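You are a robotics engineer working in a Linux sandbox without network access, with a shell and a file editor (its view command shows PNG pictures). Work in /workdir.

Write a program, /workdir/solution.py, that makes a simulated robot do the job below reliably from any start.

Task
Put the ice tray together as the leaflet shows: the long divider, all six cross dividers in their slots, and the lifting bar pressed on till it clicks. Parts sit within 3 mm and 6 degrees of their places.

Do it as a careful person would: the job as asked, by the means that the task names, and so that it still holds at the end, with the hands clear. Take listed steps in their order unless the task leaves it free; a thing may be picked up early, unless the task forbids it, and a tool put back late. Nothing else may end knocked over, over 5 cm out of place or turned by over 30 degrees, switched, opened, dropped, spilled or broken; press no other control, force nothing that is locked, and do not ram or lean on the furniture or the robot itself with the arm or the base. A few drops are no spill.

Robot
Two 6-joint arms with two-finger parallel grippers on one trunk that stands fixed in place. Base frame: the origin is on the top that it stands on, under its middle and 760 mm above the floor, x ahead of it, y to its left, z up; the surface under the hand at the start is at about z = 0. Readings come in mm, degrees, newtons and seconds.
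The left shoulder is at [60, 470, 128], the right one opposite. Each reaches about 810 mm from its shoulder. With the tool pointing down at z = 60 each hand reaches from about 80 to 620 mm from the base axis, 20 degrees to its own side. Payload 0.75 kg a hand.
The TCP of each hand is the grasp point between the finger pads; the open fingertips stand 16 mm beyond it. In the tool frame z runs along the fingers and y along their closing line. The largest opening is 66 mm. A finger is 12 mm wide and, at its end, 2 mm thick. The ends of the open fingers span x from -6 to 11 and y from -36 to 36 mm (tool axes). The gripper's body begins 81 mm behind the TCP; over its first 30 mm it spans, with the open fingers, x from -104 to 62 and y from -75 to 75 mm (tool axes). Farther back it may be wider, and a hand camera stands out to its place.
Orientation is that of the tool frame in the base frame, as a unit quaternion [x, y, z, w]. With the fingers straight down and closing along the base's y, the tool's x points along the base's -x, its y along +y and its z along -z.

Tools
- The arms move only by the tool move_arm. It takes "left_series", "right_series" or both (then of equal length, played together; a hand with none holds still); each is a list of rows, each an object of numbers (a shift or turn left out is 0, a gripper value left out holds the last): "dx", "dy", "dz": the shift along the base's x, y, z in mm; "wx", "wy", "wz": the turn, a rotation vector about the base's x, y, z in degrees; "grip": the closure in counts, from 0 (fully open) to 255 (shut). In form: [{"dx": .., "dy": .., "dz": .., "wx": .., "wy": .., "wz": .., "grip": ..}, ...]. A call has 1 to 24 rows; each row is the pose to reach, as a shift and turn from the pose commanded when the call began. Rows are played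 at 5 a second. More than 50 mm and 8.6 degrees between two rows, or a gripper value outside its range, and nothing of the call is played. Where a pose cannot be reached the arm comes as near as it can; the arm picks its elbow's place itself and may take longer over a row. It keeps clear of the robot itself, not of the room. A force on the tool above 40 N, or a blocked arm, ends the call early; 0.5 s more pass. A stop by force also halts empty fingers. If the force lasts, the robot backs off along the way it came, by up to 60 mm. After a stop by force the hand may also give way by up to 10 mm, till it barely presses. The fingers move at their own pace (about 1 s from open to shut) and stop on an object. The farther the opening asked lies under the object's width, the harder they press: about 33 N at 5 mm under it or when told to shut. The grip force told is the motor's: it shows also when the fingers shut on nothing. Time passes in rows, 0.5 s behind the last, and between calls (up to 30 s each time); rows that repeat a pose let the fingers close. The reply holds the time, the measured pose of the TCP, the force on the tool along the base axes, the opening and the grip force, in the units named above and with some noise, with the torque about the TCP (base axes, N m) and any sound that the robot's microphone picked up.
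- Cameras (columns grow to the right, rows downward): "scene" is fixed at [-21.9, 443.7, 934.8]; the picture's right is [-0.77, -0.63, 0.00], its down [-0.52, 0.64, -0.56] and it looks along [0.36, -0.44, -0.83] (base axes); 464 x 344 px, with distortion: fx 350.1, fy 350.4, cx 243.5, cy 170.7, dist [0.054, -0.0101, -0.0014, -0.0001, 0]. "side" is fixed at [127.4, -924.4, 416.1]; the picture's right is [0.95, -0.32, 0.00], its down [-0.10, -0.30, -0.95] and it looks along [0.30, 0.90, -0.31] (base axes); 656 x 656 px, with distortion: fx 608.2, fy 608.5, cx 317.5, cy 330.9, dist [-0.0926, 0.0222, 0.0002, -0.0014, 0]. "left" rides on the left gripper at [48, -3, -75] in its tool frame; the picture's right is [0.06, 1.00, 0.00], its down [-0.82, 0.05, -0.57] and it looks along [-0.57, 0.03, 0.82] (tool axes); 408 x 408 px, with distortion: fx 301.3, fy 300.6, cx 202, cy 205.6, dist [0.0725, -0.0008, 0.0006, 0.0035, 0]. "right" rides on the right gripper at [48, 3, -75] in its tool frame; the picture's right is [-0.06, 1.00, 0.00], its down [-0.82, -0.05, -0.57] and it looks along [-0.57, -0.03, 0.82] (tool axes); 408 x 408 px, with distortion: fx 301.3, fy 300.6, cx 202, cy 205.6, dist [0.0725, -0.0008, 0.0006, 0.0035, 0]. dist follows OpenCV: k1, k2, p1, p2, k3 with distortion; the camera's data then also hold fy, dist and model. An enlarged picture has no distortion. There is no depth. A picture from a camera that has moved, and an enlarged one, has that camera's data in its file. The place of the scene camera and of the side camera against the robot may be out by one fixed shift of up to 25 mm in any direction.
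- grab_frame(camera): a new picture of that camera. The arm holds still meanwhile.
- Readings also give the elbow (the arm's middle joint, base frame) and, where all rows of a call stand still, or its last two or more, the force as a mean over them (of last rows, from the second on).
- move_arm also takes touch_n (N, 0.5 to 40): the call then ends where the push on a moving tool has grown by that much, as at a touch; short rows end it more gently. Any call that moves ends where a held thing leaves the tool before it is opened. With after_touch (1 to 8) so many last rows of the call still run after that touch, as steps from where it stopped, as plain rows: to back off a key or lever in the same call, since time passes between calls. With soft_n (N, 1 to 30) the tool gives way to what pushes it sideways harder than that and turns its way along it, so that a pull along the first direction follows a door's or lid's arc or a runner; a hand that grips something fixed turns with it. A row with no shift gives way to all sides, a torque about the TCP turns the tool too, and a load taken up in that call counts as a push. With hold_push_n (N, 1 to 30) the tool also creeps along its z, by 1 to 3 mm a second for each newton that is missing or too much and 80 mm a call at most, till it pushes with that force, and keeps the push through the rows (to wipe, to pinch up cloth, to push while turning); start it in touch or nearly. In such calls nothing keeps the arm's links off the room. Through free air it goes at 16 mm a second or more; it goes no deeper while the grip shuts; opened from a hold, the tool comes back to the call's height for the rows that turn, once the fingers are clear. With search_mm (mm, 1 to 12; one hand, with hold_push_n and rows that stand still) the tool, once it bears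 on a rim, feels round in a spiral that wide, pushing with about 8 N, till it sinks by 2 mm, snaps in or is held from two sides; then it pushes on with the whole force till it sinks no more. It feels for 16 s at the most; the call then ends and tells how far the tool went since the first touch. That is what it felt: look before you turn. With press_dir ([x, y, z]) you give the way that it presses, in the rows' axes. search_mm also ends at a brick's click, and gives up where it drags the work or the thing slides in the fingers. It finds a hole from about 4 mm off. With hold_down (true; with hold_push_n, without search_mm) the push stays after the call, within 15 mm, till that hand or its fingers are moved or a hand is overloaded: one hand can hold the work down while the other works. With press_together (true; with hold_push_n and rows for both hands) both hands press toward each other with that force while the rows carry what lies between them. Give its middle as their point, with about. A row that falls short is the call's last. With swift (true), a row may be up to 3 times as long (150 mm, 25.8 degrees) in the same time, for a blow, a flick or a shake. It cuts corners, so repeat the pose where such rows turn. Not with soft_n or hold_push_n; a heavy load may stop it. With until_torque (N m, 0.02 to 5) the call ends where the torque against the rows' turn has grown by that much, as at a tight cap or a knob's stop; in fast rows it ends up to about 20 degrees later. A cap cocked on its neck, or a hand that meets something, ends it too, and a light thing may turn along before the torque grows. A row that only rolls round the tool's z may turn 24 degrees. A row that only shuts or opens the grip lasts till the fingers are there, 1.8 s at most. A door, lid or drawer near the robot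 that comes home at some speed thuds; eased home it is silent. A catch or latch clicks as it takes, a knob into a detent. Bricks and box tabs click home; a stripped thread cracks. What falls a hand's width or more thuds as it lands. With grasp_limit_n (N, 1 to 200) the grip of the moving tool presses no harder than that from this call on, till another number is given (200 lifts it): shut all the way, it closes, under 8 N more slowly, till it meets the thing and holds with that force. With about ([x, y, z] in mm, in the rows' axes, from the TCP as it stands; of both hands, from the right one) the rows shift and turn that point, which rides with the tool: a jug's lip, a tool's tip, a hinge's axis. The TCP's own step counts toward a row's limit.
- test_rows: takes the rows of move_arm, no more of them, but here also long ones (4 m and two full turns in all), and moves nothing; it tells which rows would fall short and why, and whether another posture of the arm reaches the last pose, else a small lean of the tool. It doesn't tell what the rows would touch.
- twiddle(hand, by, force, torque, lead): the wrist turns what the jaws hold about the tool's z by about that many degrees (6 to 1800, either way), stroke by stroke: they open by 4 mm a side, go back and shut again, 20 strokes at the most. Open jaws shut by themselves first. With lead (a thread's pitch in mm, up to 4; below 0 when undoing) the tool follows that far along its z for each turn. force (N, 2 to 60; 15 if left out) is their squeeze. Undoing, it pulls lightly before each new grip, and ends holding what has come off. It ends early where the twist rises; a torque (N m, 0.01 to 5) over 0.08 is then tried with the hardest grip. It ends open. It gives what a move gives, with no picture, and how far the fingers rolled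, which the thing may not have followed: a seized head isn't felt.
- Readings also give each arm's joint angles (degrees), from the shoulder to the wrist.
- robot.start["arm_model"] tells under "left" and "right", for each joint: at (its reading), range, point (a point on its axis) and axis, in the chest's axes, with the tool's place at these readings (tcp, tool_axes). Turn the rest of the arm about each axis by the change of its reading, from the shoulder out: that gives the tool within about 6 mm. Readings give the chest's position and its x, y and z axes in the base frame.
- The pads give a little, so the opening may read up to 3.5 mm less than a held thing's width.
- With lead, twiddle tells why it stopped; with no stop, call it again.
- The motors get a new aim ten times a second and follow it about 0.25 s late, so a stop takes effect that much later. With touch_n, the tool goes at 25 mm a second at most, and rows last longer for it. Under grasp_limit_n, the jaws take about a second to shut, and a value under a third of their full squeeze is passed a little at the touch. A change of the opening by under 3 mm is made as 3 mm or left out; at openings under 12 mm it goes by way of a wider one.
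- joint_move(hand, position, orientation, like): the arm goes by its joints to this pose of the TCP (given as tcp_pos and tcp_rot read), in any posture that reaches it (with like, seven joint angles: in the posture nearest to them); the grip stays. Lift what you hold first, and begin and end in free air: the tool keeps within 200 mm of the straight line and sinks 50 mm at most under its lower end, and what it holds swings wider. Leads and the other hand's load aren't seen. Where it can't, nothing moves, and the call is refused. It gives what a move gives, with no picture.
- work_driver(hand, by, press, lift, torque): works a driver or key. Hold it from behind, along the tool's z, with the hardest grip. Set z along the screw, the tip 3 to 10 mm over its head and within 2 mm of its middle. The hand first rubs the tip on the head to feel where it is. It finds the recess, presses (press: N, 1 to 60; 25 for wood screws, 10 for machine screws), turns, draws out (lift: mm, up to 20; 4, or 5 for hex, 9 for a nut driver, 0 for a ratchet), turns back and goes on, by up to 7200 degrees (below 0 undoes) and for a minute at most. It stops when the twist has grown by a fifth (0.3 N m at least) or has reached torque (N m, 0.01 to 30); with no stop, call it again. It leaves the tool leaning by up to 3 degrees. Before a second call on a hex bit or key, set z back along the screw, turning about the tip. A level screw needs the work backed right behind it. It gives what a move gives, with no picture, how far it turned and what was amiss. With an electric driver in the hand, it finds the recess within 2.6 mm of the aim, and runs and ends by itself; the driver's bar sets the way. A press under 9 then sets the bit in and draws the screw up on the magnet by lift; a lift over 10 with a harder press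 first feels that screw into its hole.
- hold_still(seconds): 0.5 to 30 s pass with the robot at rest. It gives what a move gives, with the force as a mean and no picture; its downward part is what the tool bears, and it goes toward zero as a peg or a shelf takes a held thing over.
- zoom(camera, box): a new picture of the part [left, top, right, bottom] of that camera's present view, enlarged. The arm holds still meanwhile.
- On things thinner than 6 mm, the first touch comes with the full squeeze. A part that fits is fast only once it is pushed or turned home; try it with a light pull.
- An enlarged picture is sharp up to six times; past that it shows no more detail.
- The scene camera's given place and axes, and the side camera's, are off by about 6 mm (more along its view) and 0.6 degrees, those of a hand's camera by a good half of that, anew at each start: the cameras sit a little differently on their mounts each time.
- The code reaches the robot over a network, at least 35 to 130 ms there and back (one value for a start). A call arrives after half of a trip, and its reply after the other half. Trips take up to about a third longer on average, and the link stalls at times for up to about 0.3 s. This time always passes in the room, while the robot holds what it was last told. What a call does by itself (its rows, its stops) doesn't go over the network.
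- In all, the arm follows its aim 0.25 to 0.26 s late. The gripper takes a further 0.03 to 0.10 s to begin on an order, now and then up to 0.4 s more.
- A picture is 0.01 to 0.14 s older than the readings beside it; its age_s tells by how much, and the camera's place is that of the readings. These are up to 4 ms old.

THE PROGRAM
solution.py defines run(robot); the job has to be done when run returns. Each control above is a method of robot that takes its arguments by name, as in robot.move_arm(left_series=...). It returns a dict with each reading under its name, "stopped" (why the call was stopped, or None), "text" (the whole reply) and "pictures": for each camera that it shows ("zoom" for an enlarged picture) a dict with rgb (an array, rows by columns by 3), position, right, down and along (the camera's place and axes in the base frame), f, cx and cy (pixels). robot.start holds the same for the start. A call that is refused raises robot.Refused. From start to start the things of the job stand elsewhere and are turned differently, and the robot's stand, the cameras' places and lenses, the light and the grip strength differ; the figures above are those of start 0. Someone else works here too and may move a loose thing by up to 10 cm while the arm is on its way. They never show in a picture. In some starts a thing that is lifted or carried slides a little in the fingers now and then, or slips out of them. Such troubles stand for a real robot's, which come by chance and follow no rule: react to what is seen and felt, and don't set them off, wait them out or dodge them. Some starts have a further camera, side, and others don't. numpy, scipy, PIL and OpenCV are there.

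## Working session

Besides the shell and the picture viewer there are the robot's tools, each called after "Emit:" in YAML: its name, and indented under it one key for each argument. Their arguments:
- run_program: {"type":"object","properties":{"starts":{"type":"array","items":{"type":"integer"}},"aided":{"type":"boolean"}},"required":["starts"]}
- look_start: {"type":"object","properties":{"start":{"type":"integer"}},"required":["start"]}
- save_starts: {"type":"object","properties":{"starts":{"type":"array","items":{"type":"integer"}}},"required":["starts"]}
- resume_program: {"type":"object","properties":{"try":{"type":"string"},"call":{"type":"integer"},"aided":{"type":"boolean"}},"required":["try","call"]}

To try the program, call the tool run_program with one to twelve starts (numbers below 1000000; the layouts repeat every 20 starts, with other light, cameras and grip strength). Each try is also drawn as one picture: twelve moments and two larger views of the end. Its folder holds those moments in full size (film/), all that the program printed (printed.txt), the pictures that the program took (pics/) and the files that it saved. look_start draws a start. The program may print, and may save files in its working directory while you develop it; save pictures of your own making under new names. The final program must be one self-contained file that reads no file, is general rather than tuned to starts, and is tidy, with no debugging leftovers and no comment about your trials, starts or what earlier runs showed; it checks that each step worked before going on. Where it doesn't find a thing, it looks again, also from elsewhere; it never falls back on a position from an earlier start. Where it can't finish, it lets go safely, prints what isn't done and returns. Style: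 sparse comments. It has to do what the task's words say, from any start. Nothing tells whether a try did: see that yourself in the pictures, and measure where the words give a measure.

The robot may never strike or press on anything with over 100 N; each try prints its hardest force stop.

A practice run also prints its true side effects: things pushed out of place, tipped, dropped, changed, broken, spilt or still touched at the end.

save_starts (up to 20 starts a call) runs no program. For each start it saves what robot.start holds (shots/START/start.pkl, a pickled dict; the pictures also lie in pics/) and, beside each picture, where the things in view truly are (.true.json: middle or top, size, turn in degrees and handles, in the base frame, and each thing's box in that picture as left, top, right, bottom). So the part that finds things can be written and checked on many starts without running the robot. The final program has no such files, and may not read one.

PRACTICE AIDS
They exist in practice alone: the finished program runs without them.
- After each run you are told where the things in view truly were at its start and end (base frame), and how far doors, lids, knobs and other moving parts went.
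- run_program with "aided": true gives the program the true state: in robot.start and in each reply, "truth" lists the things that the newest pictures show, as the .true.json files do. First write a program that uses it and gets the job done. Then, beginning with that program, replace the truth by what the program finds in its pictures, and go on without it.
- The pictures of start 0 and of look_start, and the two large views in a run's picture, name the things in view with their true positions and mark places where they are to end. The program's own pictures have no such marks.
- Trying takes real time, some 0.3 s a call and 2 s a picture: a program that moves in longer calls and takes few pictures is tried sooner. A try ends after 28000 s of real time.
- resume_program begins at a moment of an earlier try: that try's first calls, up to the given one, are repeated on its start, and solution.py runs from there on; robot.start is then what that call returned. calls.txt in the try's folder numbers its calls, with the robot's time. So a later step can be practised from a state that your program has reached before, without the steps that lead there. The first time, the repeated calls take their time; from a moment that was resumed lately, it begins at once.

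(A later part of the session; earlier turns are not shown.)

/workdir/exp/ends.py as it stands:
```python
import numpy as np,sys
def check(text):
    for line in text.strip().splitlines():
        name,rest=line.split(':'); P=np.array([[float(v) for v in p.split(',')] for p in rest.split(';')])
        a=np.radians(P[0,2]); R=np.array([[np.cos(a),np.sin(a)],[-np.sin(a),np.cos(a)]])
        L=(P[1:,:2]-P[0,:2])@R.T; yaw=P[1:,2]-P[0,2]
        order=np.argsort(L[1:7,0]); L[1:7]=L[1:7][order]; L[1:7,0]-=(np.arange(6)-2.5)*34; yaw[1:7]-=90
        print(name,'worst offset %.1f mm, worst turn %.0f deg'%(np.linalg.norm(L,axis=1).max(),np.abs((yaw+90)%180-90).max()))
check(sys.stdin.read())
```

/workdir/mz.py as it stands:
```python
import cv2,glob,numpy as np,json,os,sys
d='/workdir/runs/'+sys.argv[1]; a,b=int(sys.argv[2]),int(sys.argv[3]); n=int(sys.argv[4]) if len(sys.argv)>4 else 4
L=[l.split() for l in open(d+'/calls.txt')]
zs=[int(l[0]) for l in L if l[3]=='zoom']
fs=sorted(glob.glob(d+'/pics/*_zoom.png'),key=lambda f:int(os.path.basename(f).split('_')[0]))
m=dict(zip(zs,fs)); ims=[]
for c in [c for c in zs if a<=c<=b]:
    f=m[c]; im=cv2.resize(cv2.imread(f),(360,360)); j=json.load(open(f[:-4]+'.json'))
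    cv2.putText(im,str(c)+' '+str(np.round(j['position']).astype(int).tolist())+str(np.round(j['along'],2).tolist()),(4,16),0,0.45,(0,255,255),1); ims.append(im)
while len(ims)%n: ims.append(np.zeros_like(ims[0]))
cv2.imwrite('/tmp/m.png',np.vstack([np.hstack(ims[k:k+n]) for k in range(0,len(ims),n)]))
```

View /workdir/runs/055_start221/film.png

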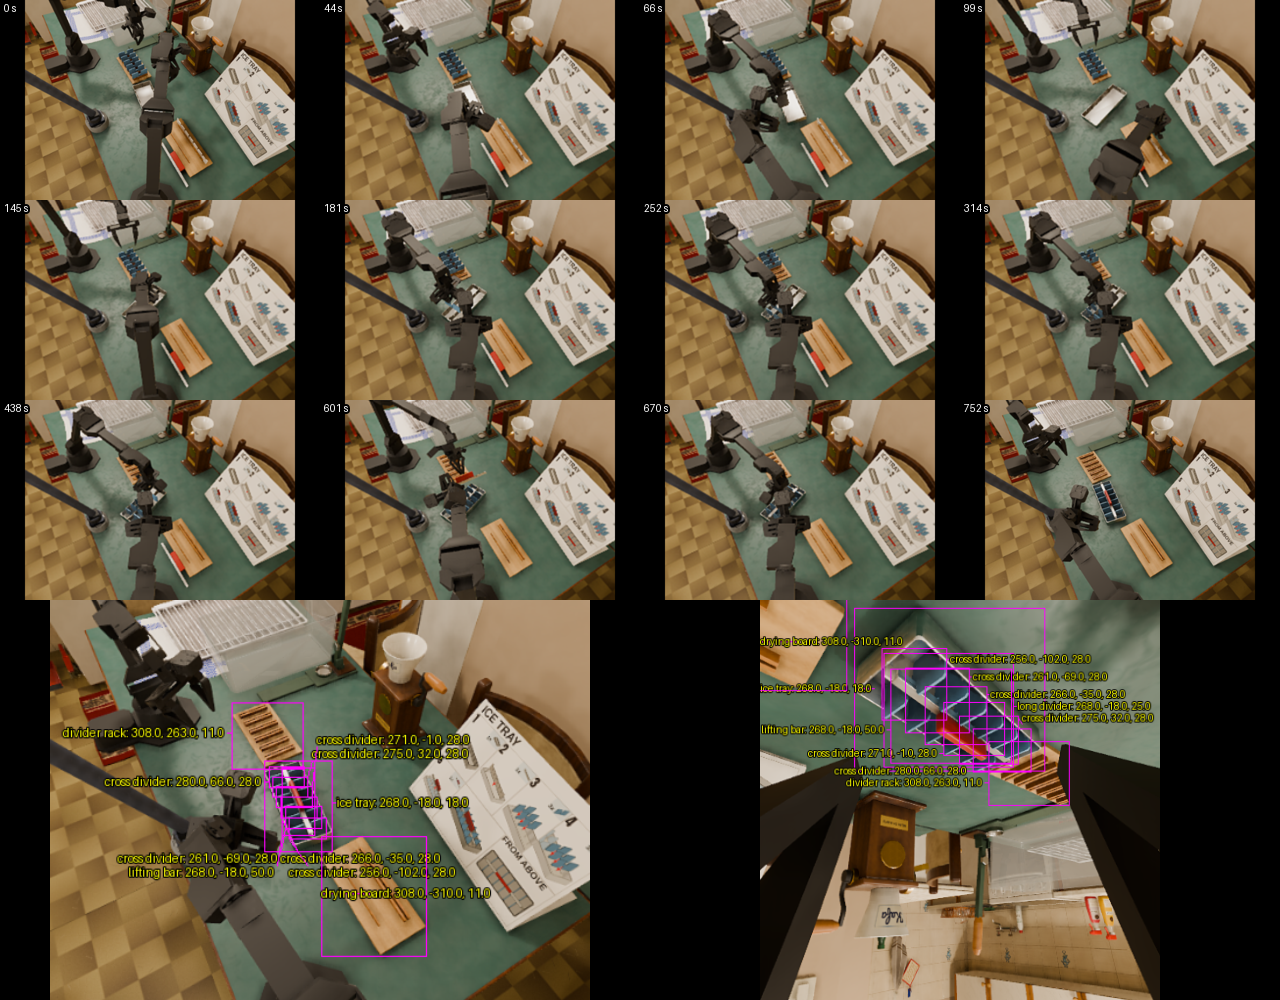

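Emit:
run_program:
  starts: [230,231,232,233,234,235,236,237,238,239]

```text
start 230: the program ran to its end; ended at 770 s after 502 calls; force stops 0; side effects: none; picture: runs/056_start230/film.png
truly, at the start (base frame, mm): ice tray middle [350.0, -46.0, 18.0], turned -25.0 degrees; long divider middle [333.0, -359.0, 31.0], turned -90.0 degrees; cross divider middle [296.0, 336.0, 34.0], turned 1.0 degrees; cross divider middle [297.0, 298.0, 34.0], turned 1.0 degrees; cross divider middle [297.0, 260.0, 34.0], turned 1.0 degrees; cross divider middle [298.0, 222.0, 34.0], turned 1.0 degrees; cross divider middle [299.0, 184.0, 34.0], turned 1.0 degrees; cross divider middle [299.0, 146.0, 34.0], turned 1.0 degrees; lifting bar middle [306.0, -348.0, 22.0], turned -89.0 degrees; divider rack middle [298.0, 241.0, 11.0], turned -89.0 degrees; nutcracker lever middle [667.0, 412.0, 200.0], turned to 100.0 degrees (shut 0.0, open 100.0); nutcracker middle [527.0, 412.0, 29.0], turned -90.0 degrees; crisper box middle [475.0, 556.0, 86.0], turned -90.0 degrees; coffee mill crank middle [650.0, -14.0, 237.0], turned to 0.0 degrees (shut 0.0, open 360.0); drying board middle [302.0, -359.0, 11.0], turned -90.0 degrees; ice tray leaflet middle [619.0, -335.0, 133.0], turned -95.0 degrees
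truly, at the end (base frame, mm): ice tray middle [347.0, -46.0, 18.0], turned -25.0 degrees; long divider middle [347.0, -46.0, 25.0], turned -25.0 degrees; cross divider middle [425.0, -81.0, 28.0], turned 65.0 degrees; cross divider middle [394.0, -67.0, 28.0], turned 65.0 degrees; cross divider middle [363.0, -53.0, 28.0], turned -115.0 degrees; cross divider middle [332.0, -39.0, 28.0], turned -115.0 degrees; cross divider middle [301.0, -25.0, 28.0], turned -115.0 degrees; cross divider middle [270.0, -11.0, 28.0], turned -115.0 degrees; lifting bar middle [347.0, -46.0, 50.0], turned -25.0 degrees; divider rack middle [298.0, 241.0, 11.0], turned -89.0 degrees; drying board middle [302.0, -359.0, 11.0], turned -90.0 degrees; ice tray leaflet middle [619.0, -335.0, 133.0], turned -95.0 degrees; coffee mill crank middle [650.0, -14.0, 237.0], turned to 0.0 degrees (shut 0.0, open 360.0)
truly, parts that move: nutcracker lever turns from 0 (shut) to 100 (open) degrees: 100 at the start, 100 to 100 on the way, 100 at the end; coffee mill crank turns from 0 (shut) to 360 (open) degrees: 0 at the start, 0 to 0 on the way, 0 at the end
Trying again: the part slipped out of the right hand.
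The ice tray is assembled.

start 231: the program ran to its end; ended at 731 s after 516 calls; force stops 0; side effects: none; picture: runs/056_start231/film.png
truly, at the start (base frame, mm): ice tray middle [327.0, 18.0, 18.0], turned -23.0 degrees; long divider middle [328.0, -332.0, 31.0], turned -90.0 degrees; cross divider middle [293.0, 350.0, 34.0], turned 2.0 degrees; cross divider middle [295.0, 312.0, 34.0], turned 2.0 degrees; cross divider middle [296.0, 275.0, 34.0], turned 2.0 degrees; cross divider middle [297.0, 237.0, 34.0], turned 2.0 degrees; cross divider middle [298.0, 199.0, 34.0], turned 2.0 degrees; cross divider middle [299.0, 161.0, 34.0], turned 2.0 degrees; lifting bar middle [282.0, -388.0, 28.0], turned -95.0 degrees; divider rack middle [296.0, 256.0, 11.0], turned -88.0 degrees; nutcracker middle [527.0, 412.0, 29.0], turned -90.0 degrees; coffee mill crank middle [650.0, -14.0, 237.0], turned to 0.0 degrees (shut 0.0, open 360.0); nutcracker lever middle [667.0, 412.0, 200.0], turned to 100.0 degrees (shut 0.0, open 100.0); crisper box middle [475.0, 556.0, 86.0], turned -90.0 degrees; drying board middle [298.0, -332.0, 11.0], turned -90.0 degrees
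truly, at the end (base frame, mm): ice tray middle [330.0, 17.0, 18.0], turned -23.0 degrees; long divider middle [330.0, 17.0, 25.0], turned -23.0 degrees; cross divider middle [251.0, 50.0, 28.0], turned 67.0 degrees; cross divider middle [283.0, 37.0, 28.0], turned 67.0 degrees; cross divider middle [314.0, 23.0, 28.0], turned 67.0 degrees; cross divider middle [346.0, 10.0, 28.0], turned -113.0 degrees; cross divider middle [377.0, -3.0, 28.0], turned -113.0 degrees; cross divider middle [408.0, -17.0, 28.0], turned -113.0 degrees; lifting bar middle [330.0, 17.0, 50.0], turned -23.0 degrees; divider rack middle [297.0, 253.0, 11.0], turned -88.0 degrees; drying board middle [298.0, -332.0, 11.0], turned -90.0 degrees; ice tray leaflet middle [648.0, -358.0, 133.0], turned -91.0 degrees; coffee mill crank middle [650.0, -14.0, 237.0], turned to 0.0 degrees (shut 0.0, open 360.0); crisper box middle [475.0, 556.0, 86.0], turned -90.0 degrees; nutcracker middle [527.0, 412.0, 29.0], turned -90.0 degrees; nutcracker lever middle [667.0, 412.0, 200.0], turned to 100.0 degrees (shut 0.0, open 100.0)
truly, parts that move: coffee mill crank turns from 0 (shut) to 360 (open) degrees: 0 at the start, 0 to 0 on the way, 0 at the end; nutcracker lever turns from 0 (shut) to 100 (open) degrees: 100 at the start, 100 to 100 on the way, 100 at the end
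The ice tray is assembled.

start 232: the program ran to its end; ended at 639 s after 440 calls; force stops 0; side effects: none; picture: runs/056_start232/film.png
truly, at the start (base frame, mm): ice tray middle [320.0, -33.0, 18.0], turned 71.0 degrees; long divider middle [338.0, -310.0, 31.0], turned -90.0 degrees; cross divider middle [296.0, 356.0, 34.0], turned 2.0 degrees; cross divider middle [297.0, 318.0, 34.0], turned 2.0 degrees; cross divider middle [298.0, 280.0, 34.0], turned 2.0 degrees; cross divider middle [299.0, 242.0, 34.0], turned 2.0 degrees; cross divider middle [300.0, 204.0, 34.0], turned 2.0 degrees; cross divider middle [300.0, 166.0, 34.0], turned 2.0 degrees; lifting bar middle [250.0, -381.0, 16.0], turned -87.0 degrees; drying board middle [308.0, -310.0, 11.0], turned -90.0 degrees; divider rack middle [298.0, 261.0, 11.0], turned -88.0 degrees; coffee mill crank middle [650.0, -14.0, 237.0], turned to 0.0 degrees (shut 0.0, open 360.0); ice tray leaflet middle [623.0, -285.0, 133.0], turned -94.0 degrees; nutcracker lever middle [667.0, 412.0, 200.0], turned to 100.0 degrees (shut 0.0, open 100.0)
truly, at the end (base frame, mm): ice tray middle [317.0, -31.0, 18.0], turned 72.0 degrees; long divider middle [317.0, -31.0, 25.0], turned -108.0 degrees; cross divider middle [344.0, 50.0, 28.0], turned 161.0 degrees; cross divider middle [333.0, 17.0, 28.0], turned 161.0 degrees; cross divider middle [323.0, -15.0, 28.0], turned 161.0 degrees; cross divider middle [312.0, -47.0, 28.0], turned -19.0 degrees; cross divider middle [301.0, -79.0, 28.0], turned -18.0 degrees; cross divider middle [290.0, -112.0, 28.0], turned -18.0 degrees; lifting bar middle [317.0, -31.0, 50.0], turned -108.0 degrees; drying board middle [305.0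, -310.0, 11.0], turned -90.0 degrees; divider rack middle [297.0, 265.0, 11.0], turned -89.0 degrees; ice tray leaflet middle [623.0, -285.0, 133.0], turned -94.0 degrees; coffee mill crank middle [650.0, -14.0, 237.0], turned to 0.0 degrees (shut 0.0, open 360.0)
truly, parts that move: coffee mill crank turns from 0 (shut) to 360 (open) degrees: 0 at the start, 0 to 0 on the way, 0 at the end; nutcracker lever turns from 0 (shut) to 100 (open) degrees: 100 at the start, 100 to 100 on the way, 100 at the end
The ice tray is assembled.

start 233: the program ran to its end; ended at 653 s after 448 calls; force stops 0; side effects: none; picture: runs/056_start233/film.png
truly, at the start (base frame, mm): ice tray middle [333.0, -20.0, 18.0], turned -11.0 degrees; long divider middle [338.0, -310.0, 31.0], turned -90.0 degrees; cross divider middle [308.0, 345.0, 34.0], turned 2.0 degrees; cross divider middle [309.0, 307.0, 34.0], turned 2.0 degrees; cross divider middle [310.0, 269.0, 34.0], turned 2.0 degrees; cross divider middle [311.0, 231.0, 34.0], turned 2.0 degrees; cross divider middle [312.0, 193.0, 34.0], turned 2.0 degrees; cross divider middle [313.0, 155.0, 34.0], turned 2.0 degrees; lifting bar middle [377.0, -364.0, 13.0], turned 90.0 degrees; divider rack middle [310.0, 250.0, 11.0], turned -88.0 degrees; drying board middle [308.0, -310.0, 11.0], turned -90.0 degrees; coffee mill crank middle [650.0, -14.0, 237.0], turned to 0.0 degrees (shut 0.0, open 360.0); nutcracker lever middle [667.0, 412.0, 200.0], turned to 100.0 degrees (shut 0.0, open 100.0); nutcracker middle [527.0, 412.0, 29.0], turned -90.0 degrees
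truly, at the end (base frame, mm): ice tray middle [334.0, -20.0, 18.0], turned -10.0 degrees; long divider middle [335.0, -20.0, 25.0], turned 170.0 degrees; cross divider middle [418.0, -35.0, 28.0], turned 80.0 degrees; cross divider middle [385.0, -29.0, 28.0], turned 80.0 degrees; cross divider middle [351.0, -23.0, 28.0], turned -100.0 degrees; cross divider middle [318.0, -17.0, 28.0], turned -100.0 degrees; cross divider middle [284.0, -11.0, 28.0], turned -100.0 degrees; cross divider middle [251.0, -5.0, 28.0], turned -100.0 degrees; lifting bar middle [335.0, -20.0, 50.0], turned 170.0 degrees; divider rack middle [310.0, 250.0, 11.0], turned -88.0 degrees; drying board middle [308.0, -310.0, 11.0], turned -90.0 degrees
truly, parts that move: coffee mill crank turns from 0 (shut) to 360 (open) degrees: 0 at the start, 0 to 0 on the way, 0 at the end; nutcracker lever turns from 0 (shut) to 100 (open) degrees: 100 at the start, 100 to 100 on the way, 100 at the end
The ice tray is assembled.

start 234: the program ran to its end; ended at 698 s after 487 calls; force stops 0; side effects: none; picture: runs/056_start234/film.png
truly, at the start (base frame, mm): ice tray middle [334.0, 9.0, 18.0], turned 157.0 degrees; long divider middle [338.0, -310.0, 31.0], turned -90.0 degrees; cross divider middle [298.0, 339.0, 34.0], turned 2.0 degrees; cross divider middle [300.0, 301.0, 34.0], turned 2.0 degrees; cross divider middle [302.0, 263.0, 34.0], turned 2.0 degrees; cross divider middle [303.0, 225.0, 34.0], turned 2.0 degrees; cross divider middle [305.0, 187.0, 34.0], turned 2.0 degrees; cross divider middle [306.0, 149.0, 34.0], turned 2.0 degrees; lifting bar middle [263.0, -359.0, 28.0], turned 102.0 degrees; divider rack middle [302.0, 244.0, 11.0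], turned -88.0 degrees; nutcracker lever middle [667.0, 412.0, 200.0], turned to 100.0 degrees (shut 0.0, open 100.0); drying board middle [308.0, -310.0, 11.0], turned -90.0 degrees; coffee mill crank middle [650.0, -14.0, 237.0], turned to 0.0 degrees (shut 0.0, open 360.0); crisper box middle [475.0, 556.0, 86.0], turned -90.0 degrees; nutcracker middle [527.0, 412.0, 29.0], turned -90.0 degrees; ice tray leaflet middle [630.0, -336.0, 133.0], turned -83.0 degrees
truly, at the end (base frame, mm): ice tray middle [335.0, 6.0, 18.0], turned 158.0 degrees; long divider middle [335.0, 6.0, 25.0], turned -22.0 degrees; cross divider middle [256.0, 38.0, 28.0], turned 68.0 degrees; cross divider middle [288.0, 25.0, 28.0], turned 68.0 degrees; cross divider middle [319.0, 12.0, 28.0], turned -112.0 degrees; cross divider middle [351.0, -1.0, 28.0], turned -112.0 degrees; cross divider middle [382.0, -14.0, 28.0], turned -112.0 degrees; cross divider middle [414.0, -27.0, 28.0], turned -113.0 degrees; lifting bar middle [335.0, 6.0, 50.0], turned 158.0 degrees; divider rack middle [302.0, 242.0, 11.0], turned -88.0 degrees; drying board middle [309.0, -310.0, 11.0], turned -90.0 degrees; ice tray leaflet middle [630.0, -336.0, 133.0], turned -83.0 degrees; coffee mill crank middle [650.0, -14.0, 237.0], turned to 0.0 degrees (shut 0.0, open 360.0); nutcracker middle [527.0, 412.0, 29.0], turned -90.0 degrees; crisper box middle [475.0, 556.0, 86.0], turned -90.0 degrees; nutcracker lever middle [667.0, 412.0, 200.0], turned to 100.0 degrees (shut 0.0, open 100.0)
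truly, parts that move: nutcracker lever turns from 0 (shut) to 100 (open) degrees: 100 at the start, 100 to 100 on the way, 100 at the end; coffee mill crank turns from 0 (shut) to 360 (open) degrees: 0 at the start, 0 to 0 on the way, 0 at the end
The ice tray is assembled.

start 235: the program ran to its end; ended at 652 s after 422 calls; force stops 0; side effects: none; picture: runs/056_start235/film.png
truly, at the start (base frame, mm): ice tray middle [333.0, -2.0, 18.0], turned -25.0 degrees; long divider middle [335.0, -314.0, 31.0], turned -91.0 degrees; cross divider middle [306.0, 340.0, 34.0], turned 3.0 degrees; cross divider middle [309.0, 302.0, 34.0], turned 3.0 degrees; cross divider middle [311.0, 264.0, 34.0], turned 3.0 degrees; cross divider middle [313.0, 226.0, 34.0], turned 3.0 degrees; cross divider middle [315.0, 188.0, 34.0], turned 3.0 degrees; cross divider middle [317.0, 150.0, 34.0], turned 3.0 degrees; lifting bar middle [275.0, -314.0, 34.0], turned -91.0 degrees; divider rack middle [312.0, 245.0, 11.0], turned -87.0 degrees; coffee mill crank middle [650.0, -14.0, 237.0], turned to 0.0 degrees (shut 0.0, open 360.0); nutcracker lever middle [667.0, 412.0, 200.0], turned to 100.0 degrees (shut 0.0, open 100.0); nutcracker middle [527.0, 412.0, 29.0], turned -90.0 degrees; drying board middle [305.0, -314.0, 11.0], turned -91.0 degrees; crisper box middle [475.0, 556.0, 86.0], turned -90.0 degrees; ice tray leaflet middle [621.0, -332.0, 133.0], turned -79.0 degrees
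truly, at the end (base frame, mm): ice tray middle [351.0, 1.0, 18.0], turned -24.0 degrees; long divider middle [352.0, 1.0, 25.0], turned -24.0 degrees; cross divider middle [274.0, 35.0, 28.0], turned 66.0 degrees; cross divider middle [305.0, 21.0, 28.0], turned 66.0 degrees; cross divider middle [336.0, 8.0, 28.0], turned -114.0 degrees; cross divider middle [367.0, -6.0, 28.0], turned -114.0 degrees; cross divider middle [398.0, -20.0, 28.0], turned -114.0 degrees; cross divider middle [430.0, -34.0, 28.0], turned -114.0 degrees; lifting bar middle [352.0, 1.0, 50.0], turned -24.0 degrees; divider rack middle [312.0, 243.0, 11.0], turned -87.0 degrees; drying board middle [305.0, -314.0, 11.0], turned -91.0 degrees; ice tray leaflet middle [621.0, -332.0, 133.0], turned -79.0 degrees; coffee mill crank middle [650.0, -14.0, 237.0], turned to 0.0 degrees (shut 0.0, open 360.0); nutcracker middle [527.0, 412.0, 29.0], turned -90.0 degrees; crisper box middle [475.0, 556.0, 86.0], turned -90.0 degrees; nutcracker lever middle [667.0, 412.0, 200.0], turned to 100.0 degrees (shut 0.0, open 100.0)
truly, parts that move: coffee mill crank turns from 0 (shut) to 360 (open) degrees: 0 at the start, 0 to 0 on the way, 0 at the end; nutcracker lever turns from 0 (shut) to 100 (open) degrees: 100 at the start, 100 to 100 on the way, 100 at the end
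The ice tray is assembled.

start 236: the program ran to its end; ended at 820 s after 524 calls; force stops 0; side effects: none; picture: runs/056_start236/film.png
truly, at the start (base frame, mm): ice tray middle [337.0, -15.0, 18.0], turned 173.0 degrees; long divider middle [329.0, -288.0, 31.0], turned -94.0 degrees; cross divider middle [310.0, 352.0, 34.0], turned 2.0 degrees; cross divider middle [311.0, 314.0, 34.0], turned 2.0 degrees; cross divider middle [313.0, 276.0, 34.0], turned 2.0 degrees; cross divider middle [314.0, 238.0, 34.0], turned 2.0 degrees; cross divider middle [315.0, 200.0, 34.0], turned 2.0 degrees; cross divider middle [317.0, 162.0, 34.0], turned 2.0 degrees; lifting bar middle [300.0, -300.0, 16.0], turned -94.0 degrees; coffee mill crank middle [650.0, -14.0, 237.0], turned to 0.0 degrees (shut 0.0, open 360.0); divider rack middle [313.0, 257.0, 11.0], turned -88.0 degrees; drying board middle [299.0, -286.0, 11.0], turned -94.0 degrees; nutcracker lever middle [667.0, 412.0, 200.0], turned to 100.0 degrees (shut 0.0, open 100.0); ice tray leaflet middle [623.0, -322.0, 133.0], turned -87.0 degrees; crisper box middle [475.0, 556.0, 86.0], turned -90.0 degrees; nutcracker middle [527.0, 412.0, 29.0], turned -90.0 degrees
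truly, at the end (base frame, mm): ice tray middle [342.0, -21.0, 18.0], turned 173.0 degrees; long divider middle [343.0, -21.0, 25.0], turned -7.0 degrees; cross divider middle [427.0, -31.0, 28.0], turned 83.0 degrees; cross divider middle [393.0, -27.0, 28.0], turned 83.0 degrees; cross divider middle [360.0, -23.0, 28.0], turned -97.0 degrees; cross divider middle [326.0, -19.0, 28.0], turned -97.0 degrees; cross divider middle [292.0, -15.0, 28.0], turned -97.0 degrees; cross divider middle [258.0, -11.0, 28.0], turned -97.0 degrees; lifting bar middle [343.0, -21.0, 50.0], turned 173.0 degrees; divider rack middle [313.0, 256.0, 11.0], turned -88.0 degrees; drying board middle [298.0, -286.0, 11.0], turned -94.0 degrees
truly, parts that move: coffee mill crank turns from 0 (shut) to 360 (open) degrees: 0 at the start, 0 to 0 on the way, 0 at the end; nutcracker lever turns from 0 (shut) to 100 (open) degrees: 100 at the start, 100 to 100 on the way, 100 at the end
Trying again: the lifting bar is not where it was.
Trying again: the lifting bar did not go home.
The ice tray is assembled.

start 237: the program ran to its end; ended at 655 s after 424 calls; force stops 0; side effects: none; picture: runs/056_start237/film.png
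truly, at the start (base frame, mm): ice tray middle [341.0, -11.0, 18.0], turned 87.0 degrees; long divider middle [329.0, -310.0, 31.0], turned -88.0 degrees; cross divider middle [308.0, 355.0, 34.0], turned 0.0 degrees; cross divider middle [308.0, 317.0, 34.0], turned 0.0 degrees; cross divider middle [308.0, 279.0, 34.0], turned 0.0 degrees; cross divider middle [308.0, 241.0, 34.0], turned 0.0 degrees; cross divider middle [308.0, 203.0, 34.0], turned 0.0 degrees; cross divider middle [308.0, 165.0, 34.0], turned 0.0 degrees; lifting bar middle [269.0, -312.0, 34.0], turned -88.0 degrees; divider rack middle [308.0, 260.0, 11.0], turned -90.0 degrees; coffee mill crank middle [650.0, -14.0, 237.0], turned to 0.0 degrees (shut 0.0, open 360.0); drying board middle [299.0, -311.0, 11.0], turned -88.0 degrees; nutcracker middle [527.0, 412.0, 29.0], turned -90.0 degrees; nutcracker lever middle [667.0, 412.0, 200.0], turned to 100.0 degrees (shut 0.0, open 100.0); ice tray leaflet middle [624.0, -281.0, 133.0], turned -98.0 degrees; crisper box middle [475.0, 556.0, 86.0], turned -90.0 degrees
truly, at the end (base frame, mm): ice tray middle [337.0, -22.0, 18.0], turned 83.0 degrees; long divider middle [336.0, -21.0, 25.0], turned -97.0 degrees; cross divider middle [346.0, 63.0, 28.0], turned 173.0 degrees; cross divider middle [342.0, 29.0, 28.0], turned 173.0 degrees; cross divider middle [338.0, -4.0, 28.0], turned 173.0 degrees; cross divider middle [334.0, -39.0, 28.0], turned -7.0 degrees; cross divider middle [331.0, -72.0, 28.0], turned -7.0 degrees; cross divider middle [327.0, -106.0, 28.0], turned -7.0 degrees; lifting bar middle [336.0, -21.0, 50.0], turned -97.0 degrees; divider rack middle [308.0, 255.0, 11.0], turned -90.0 degrees; drying board middle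 [300.0, -311.0, 11.0], turned -88.0 degrees
truly, parts that move: coffee mill crank turns from 0 (shut) to 360 (open) degrees: 0 at the start, 0 to 0 on the way, 0 at the end; nutcracker lever turns from 0 (shut) to 100 (open) degrees: 100 at the start, 100 to 100 on the way, 100 at the end
The ice tray is assembled.

start 238: the program ran to its end; ended at 667 s after 474 calls; force stops 0; side effects: none; picture: runs/056_start238/film.png
truly, at the start (base frame, mm): ice tray middle [316.0, 0.0, 18.0], turned -90.0 degrees; long divider middle [331.0, -293.0, 31.0], turned -90.0 degrees; cross divider middle [308.0, 355.0, 34.0], turned 0.0 degrees; cross divider middle [308.0, 317.0, 34.0], turned 0.0 degrees; cross divider middle [308.0, 279.0, 34.0], turned 0.0 degrees; cross divider middle [308.0, 241.0, 34.0], turned 0.0 degrees; cross divider middle [308.0, 203.0, 34.0], turned 0.0 degrees; cross divider middle [308.0, 165.0, 34.0], turned 0.0 degrees; lifting bar middle [224.0, -285.0, 12.0], turned -95.0 degrees; divider rack middle [308.0, 260.0, 11.0], turned -90.0 degrees; coffee mill crank middle [650.0, -14.0, 237.0], turned to 0.0 degrees (shut 0.0, open 360.0); drying board middle [301.0, -293.0, 11.0], turned -90.0 degrees; nutcracker lever middle [667.0, 412.0, 200.0], turned to 100.0 degrees (shut 0.0, open 100.0); ice tray leaflet middle [664.0, -276.0, 133.0], turned -89.0 degrees; crisper box middle [475.0, 556.0, 86.0], turned -90.0 degrees; nutcracker middle [527.0, 412.0, 29.0], turned -90.0 degrees
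truly, at the end (base frame, mm): ice tray middle [306.0, -7.0, 18.0], turned -89.0 degrees; long divider middle [306.0, -8.0, 25.0], turned -89.0 degrees; cross divider middle [305.0, 78.0, 28.0], turned -180.0 degrees; cross divider middle [305.0, 44.0, 28.0], turned -180.0 degrees; cross divider middle [305.0, 9.0, 28.0], turned 0.0 degrees; cross divider middle [306.0, -24.0, 28.0], turned 1.0 degrees; cross divider middle [306.0, -58.0, 28.0], turned 0.0 degrees; cross divider middle [306.0, -92.0, 28.0], turned 0.0 degrees; lifting bar middle [306.0, -8.0, 50.0], turned -89.0 degrees; drying board middle [303.0, -293.0, 11.0], turned -90.0 degrees; divider rack middle [308.0, 251.0, 11.0], turned -90.0 degrees
truly, parts that move: coffee mill crank turns from 0 (shut) to 360 (open) degrees: 0 at the start, 0 to 0 on the way, 0 at the end; nutcracker lever turns from 0 (shut) to 100 (open) degrees: 100 at the start, 100 to 100 on the way, 100 at the end
The ice tray is assembled.

start 239: the program ran to its end; ended at 659 s after 453 calls; force stops 0; side effects: none; picture: runs/056_start239/film.png
truly, at the start (base frame, mm): ice tray middle [291.0, -47.0, 18.0], turned 17.0 degrees; long divider middle [288.0, -310.0, 31.0], turned -90.0 degrees; cross divider middle [236.0, 325.0, 34.0], turned 7.0 degrees; cross divider middle [241.0, 287.0, 34.0], turned 7.0 degrees; cross divider middle [245.0, 249.0, 34.0], turned 7.0 degrees; cross divider middle [250.0, 212.0, 34.0], turned 7.0 degrees; cross divider middle [254.0, 174.0, 34.0], turned 7.0 degrees; cross divider middle [259.0, 136.0, 34.0], turned 7.0 degrees; lifting bar middle [188.0, -371.0, 12.0], turned -90.0 degrees; divider rack middle [247.0, 230.0, 11.0], turned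 -83.0 degrees; nutcracker lever middle [617.0, 412.0, 200.0], turned to 100.0 degrees (shut 0.0, open 100.0); coffee mill crank middle [600.0, -14.0, 237.0], turned to 0.0 degrees (shut 0.0, open 360.0); nutcracker middle [477.0, 412.0, 29.0], turned -90.0 degrees; drying board middle [258.0, -310.0, 11.0], turned -90.0 degrees; crisper box middle [493.0, 572.0, 86.0], turned -90.0 degrees; ice tray leaflet middle [583.0, -310.0, 133.0], turned -82.0 degrees
truly, at the end (base frame, mm): ice tray middle [290.0, -37.0, 18.0], turned 16.0 degrees; long divider middle [291.0, -37.0, 25.0], turned -164.0 degrees; cross divider middle [372.0, -13.0, 28.0], turned 106.0 degrees; cross divider middle [340.0, -23.0, 28.0], turned 106.0 degrees; cross divider middle [307.0, -33.0, 28.0], turned 106.0 degrees; cross divider middle [274.0, -42.0, 28.0], turned -74.0 degrees; cross divider middle [242.0, -52.0, 28.0], turned -74.0 degrees; cross divider middle [209.0, -61.0, 28.0], turned -74.0 degrees; lifting bar middle [291.0, -37.0, 50.0], turned -164.0 degrees; drying board middle [260.0, -310.0, 11.0], turned -90.0 degrees; divider rack middle [248.0, 225.0, 11.0], turned -83.0 degrees; ice tray leaflet middle [583.0, -310.0, 133.0], turned -82.0 degrees
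truly, parts that move: nutcracker lever turns from 0 (shut) to 100 (open) degrees: 100 at the start, 100 to 100 on the way, 100 at the end; coffee mill crank turns from 0 (shut) to 360 (open) degrees: 0 at the start, 0 to 0 on the way, 0 at the end
The ice tray is assembled.
```

```bash
cd /workdir && python3 exp/ends.py <<'E'
230:347,-46,-25;347,-46,-25;425,-81,65;394,-67,65;363,-53,-115;332,-39,-115;301,-25,-115;270,-11,-115;347,-46,-25
231:330,17,-23;330,17,-23;251,50,67;283,37,67;314,23,67;346,10,-113;377,-3,-113;408,-17,-113;330,17,-23
232:317,-31,72;317,-31,-108;344,50,161;333,17,161;323,-15,161;312,-47,-19;301,-79,-18;290,-112,-18;317,-31,-108
233:334,-20,-10;335,-20,170;418,-35,80;385,-29,80;351,-23,-100;318,-17,-100;284,-11,-100;251,-5,-100;335,-20,170
234:335,6,158;335,6,-22;256,38,68;288,25,68;319,12,-112;351,-1,-112;382,-14,-112;414,-27,-113;335,6,158
235:351,1,-24;352,1,-24;274,35,66;305,21,66;336,8,-114;367,-6,-114;398,-20,-114;430,-34,-114;352,1,-24
236:342,-21,173;343,-21,-7;427,-31,83;393,-27,83;360,-23,-97;326,-19,-97;292,-15,-97;258,-11,-97;343,-21,173
237:337,-22,83;336,-21,-97;346,63,173;342,29,173;338,-4,173;334,-39,-7;331,-72,-7;327,-106,-7;336,-21,-97
238:306,-7,-89;306,-8,-89;305,78,-180;305,44,-180;305,9,0;306,-24,1;306,-58,0;306,-92,0;306,-8,-89
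239:290,-37,16;291,-37,-164;372,-13,106;340,-23,106;307,-33,106;274,-42,-74;242,-52,-74;209,-61,-74;291,-37,-164
E
python3 mz.py 056_start236 405 500 5
```

```text
230 worst offset 1.3 mm, worst turn 0 deg
231 worst offset 0.8 mm, worst turn 0 deg
232 worst offset 0.8 mm, worst turn 1 deg
233 worst offset 1.0 mm, worst turn 0 deg
234 worst offset 1.2 mm, worst turn 1 deg
235 worst offset 1.4 mm, worst turn 0 deg
236 worst offset 1.1 mm, worst turn 0 deg
237 worst offset 1.6 mm, worst turn 0 deg
238 worst offset 1.5 mm, worst turn 1 deg
239 worst offset 1.4 mm, worst turn 0 deg
```

View /tmp/m.png

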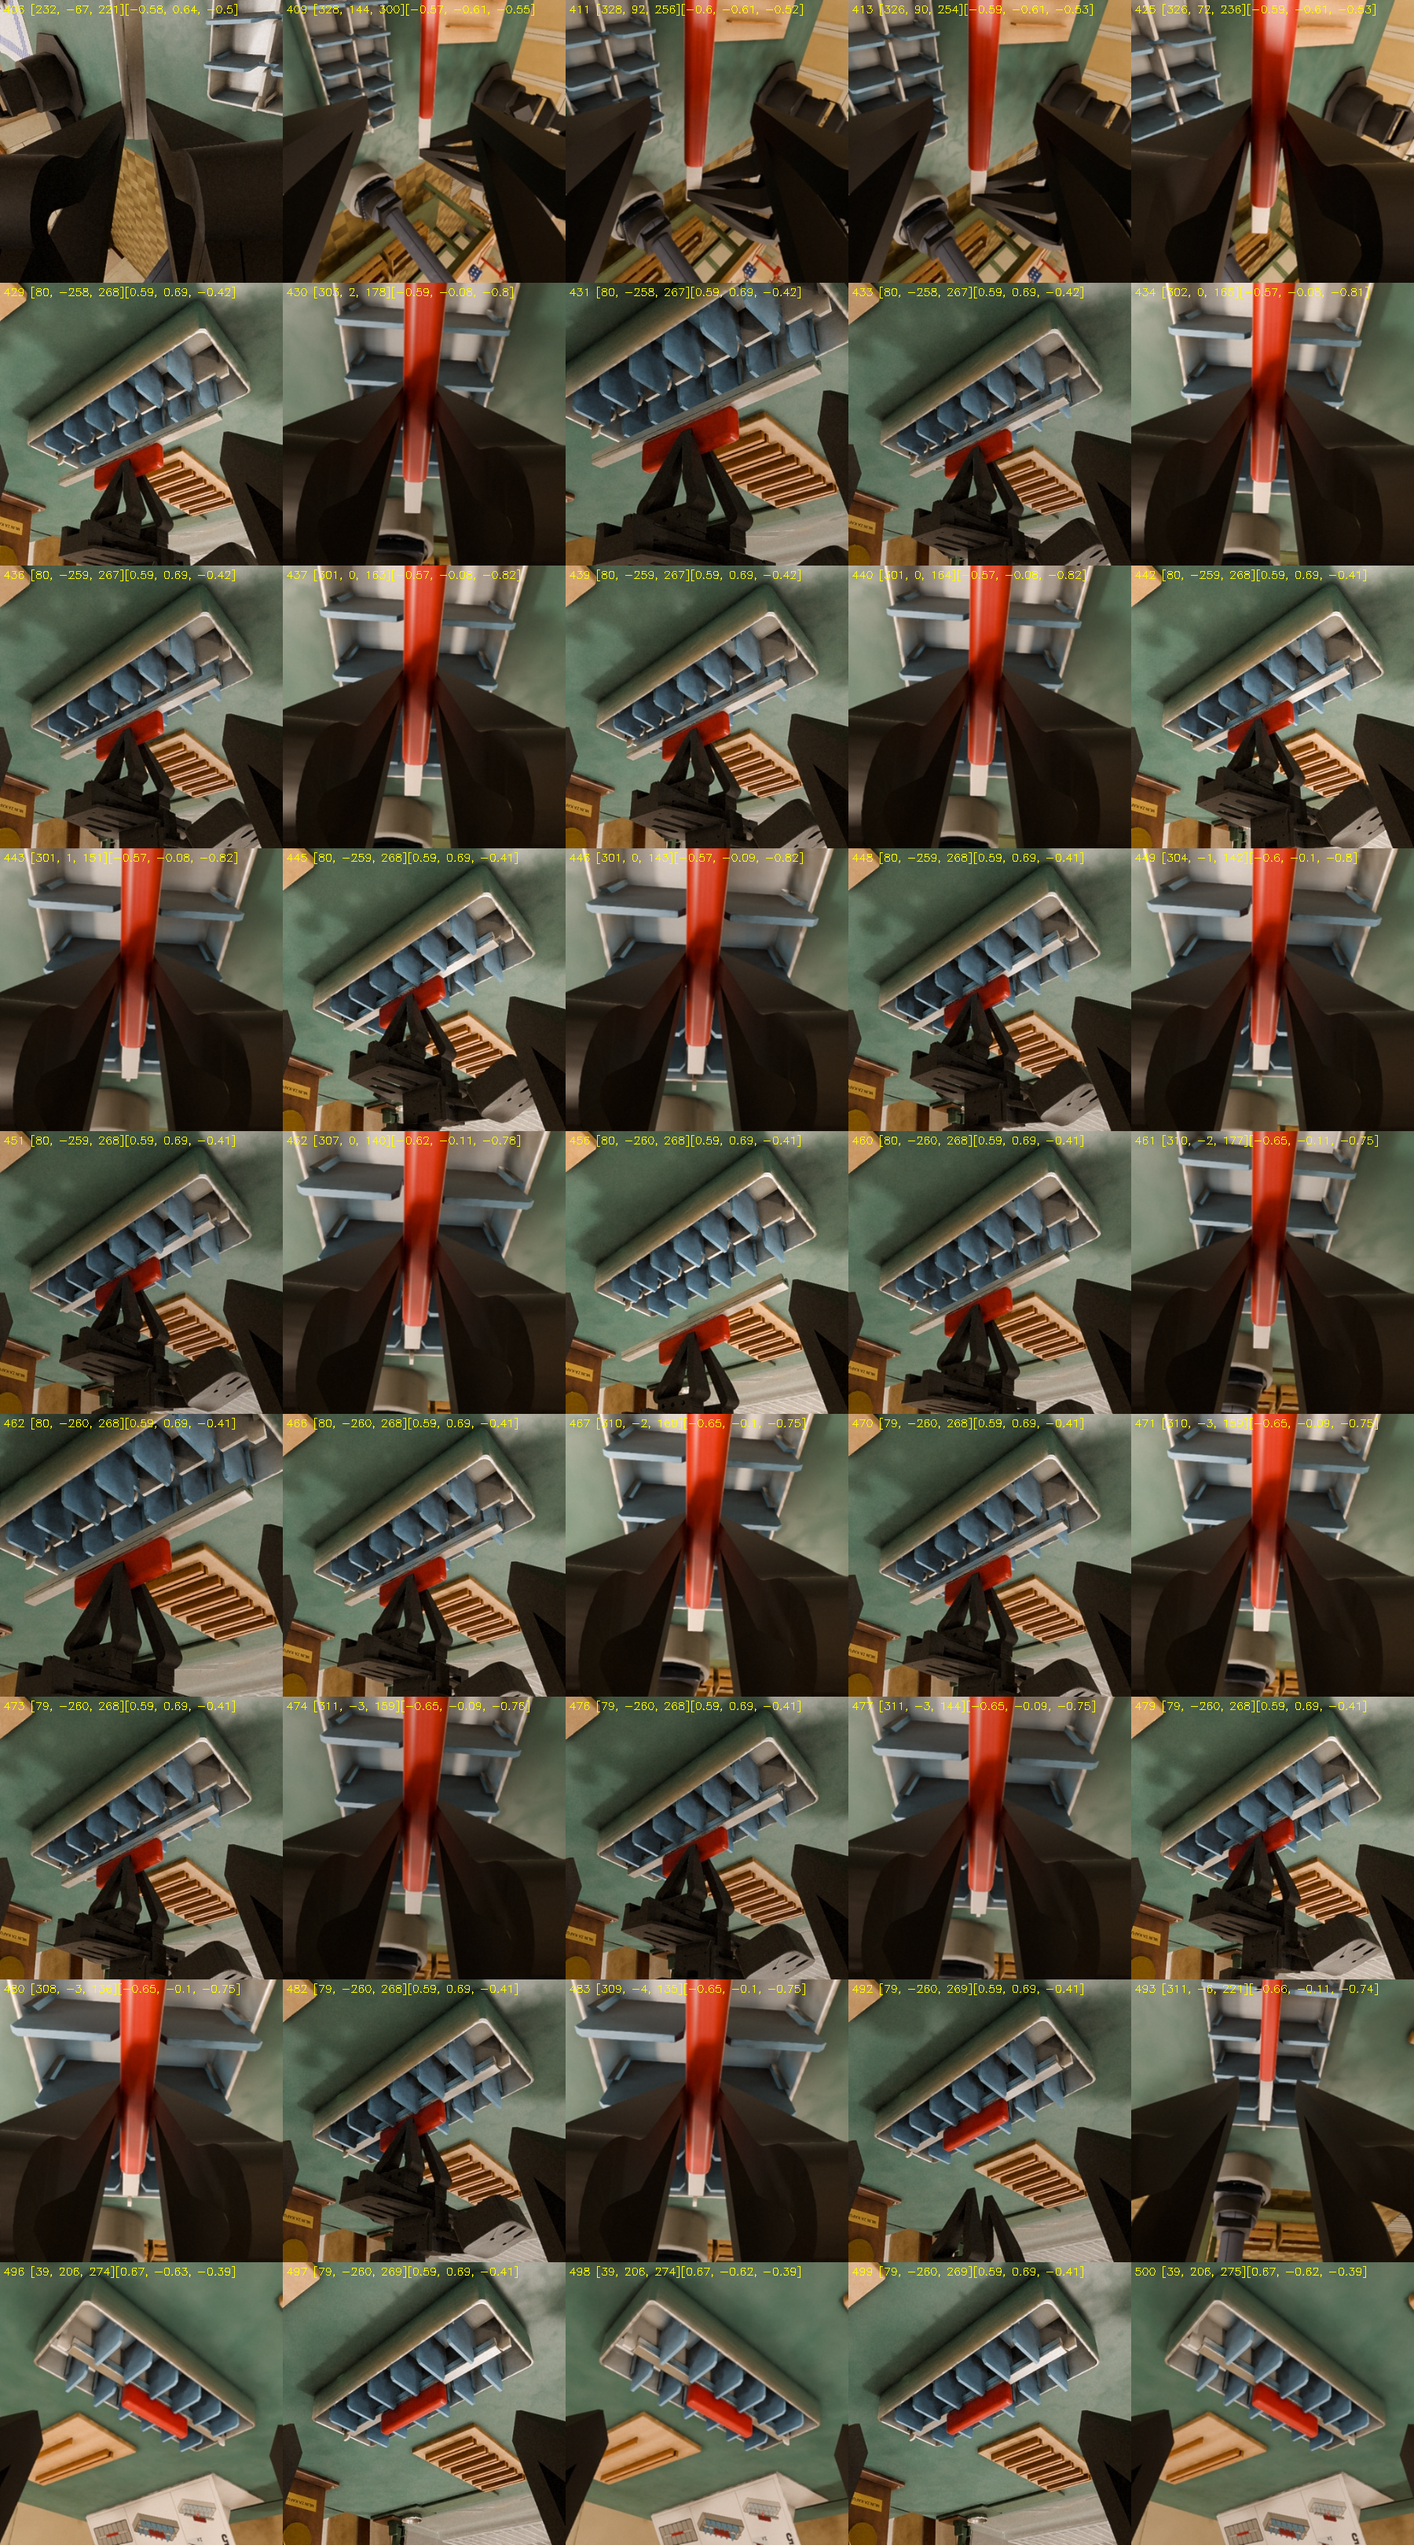

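View /workdir/runs/056_start230/film.png

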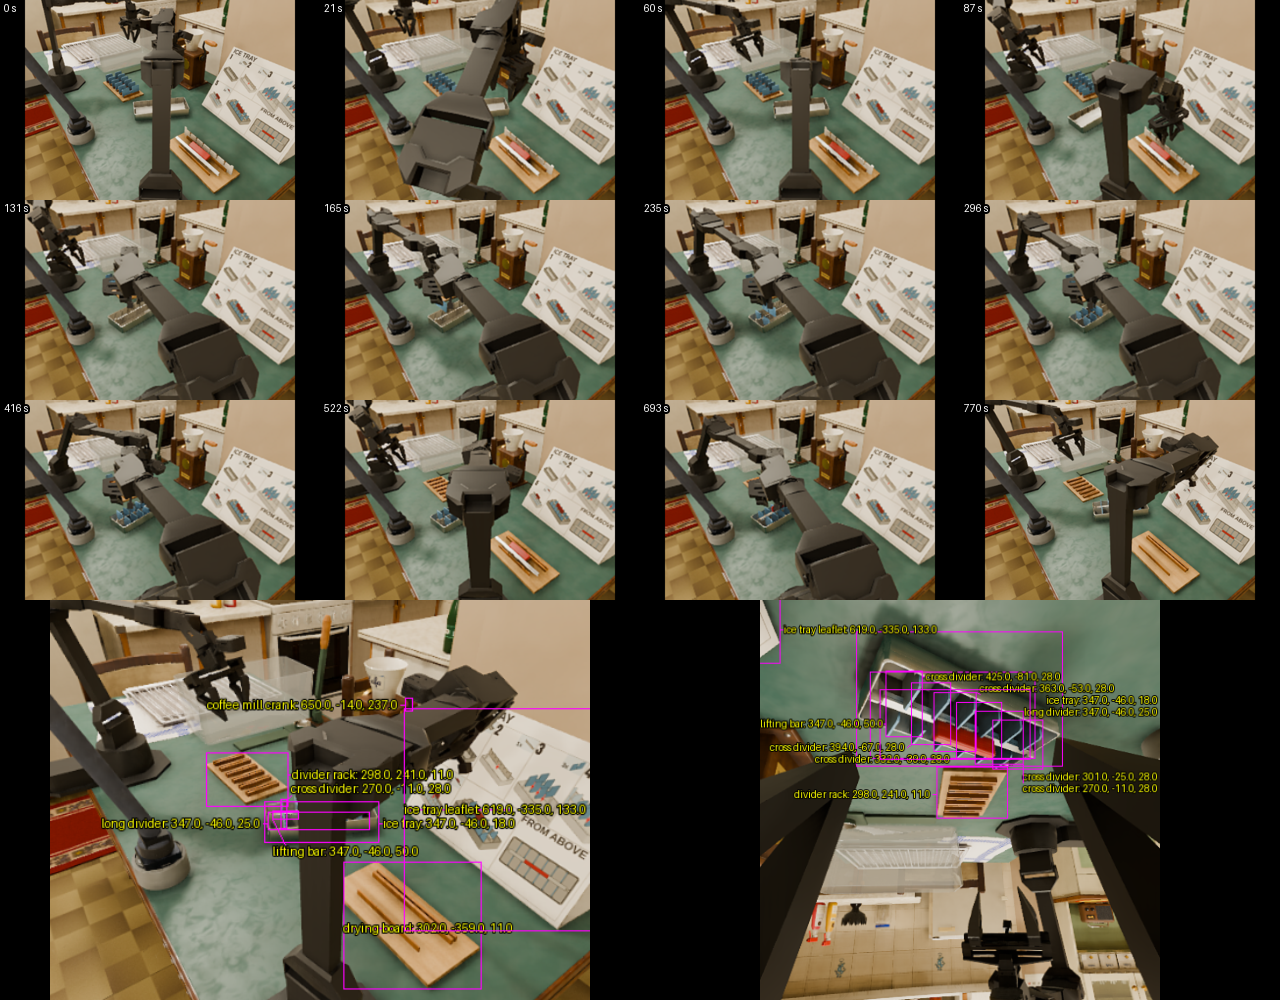

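```bash
cd /workdir && grep -n -i 'stop\|left the\|joint_move' runs/056_start230/calls.txt | head; n=$(grep joint_move runs/056_start230/calls.txt | tail -1 | awk '{print $1}'); python3 mz.py 056_start230 $((n-14)) $((n+14)) 4
```

```text
1:1 0.9 s joint_move
3:3 2.1 s joint_move
374:374 549.9 s joint_move
```

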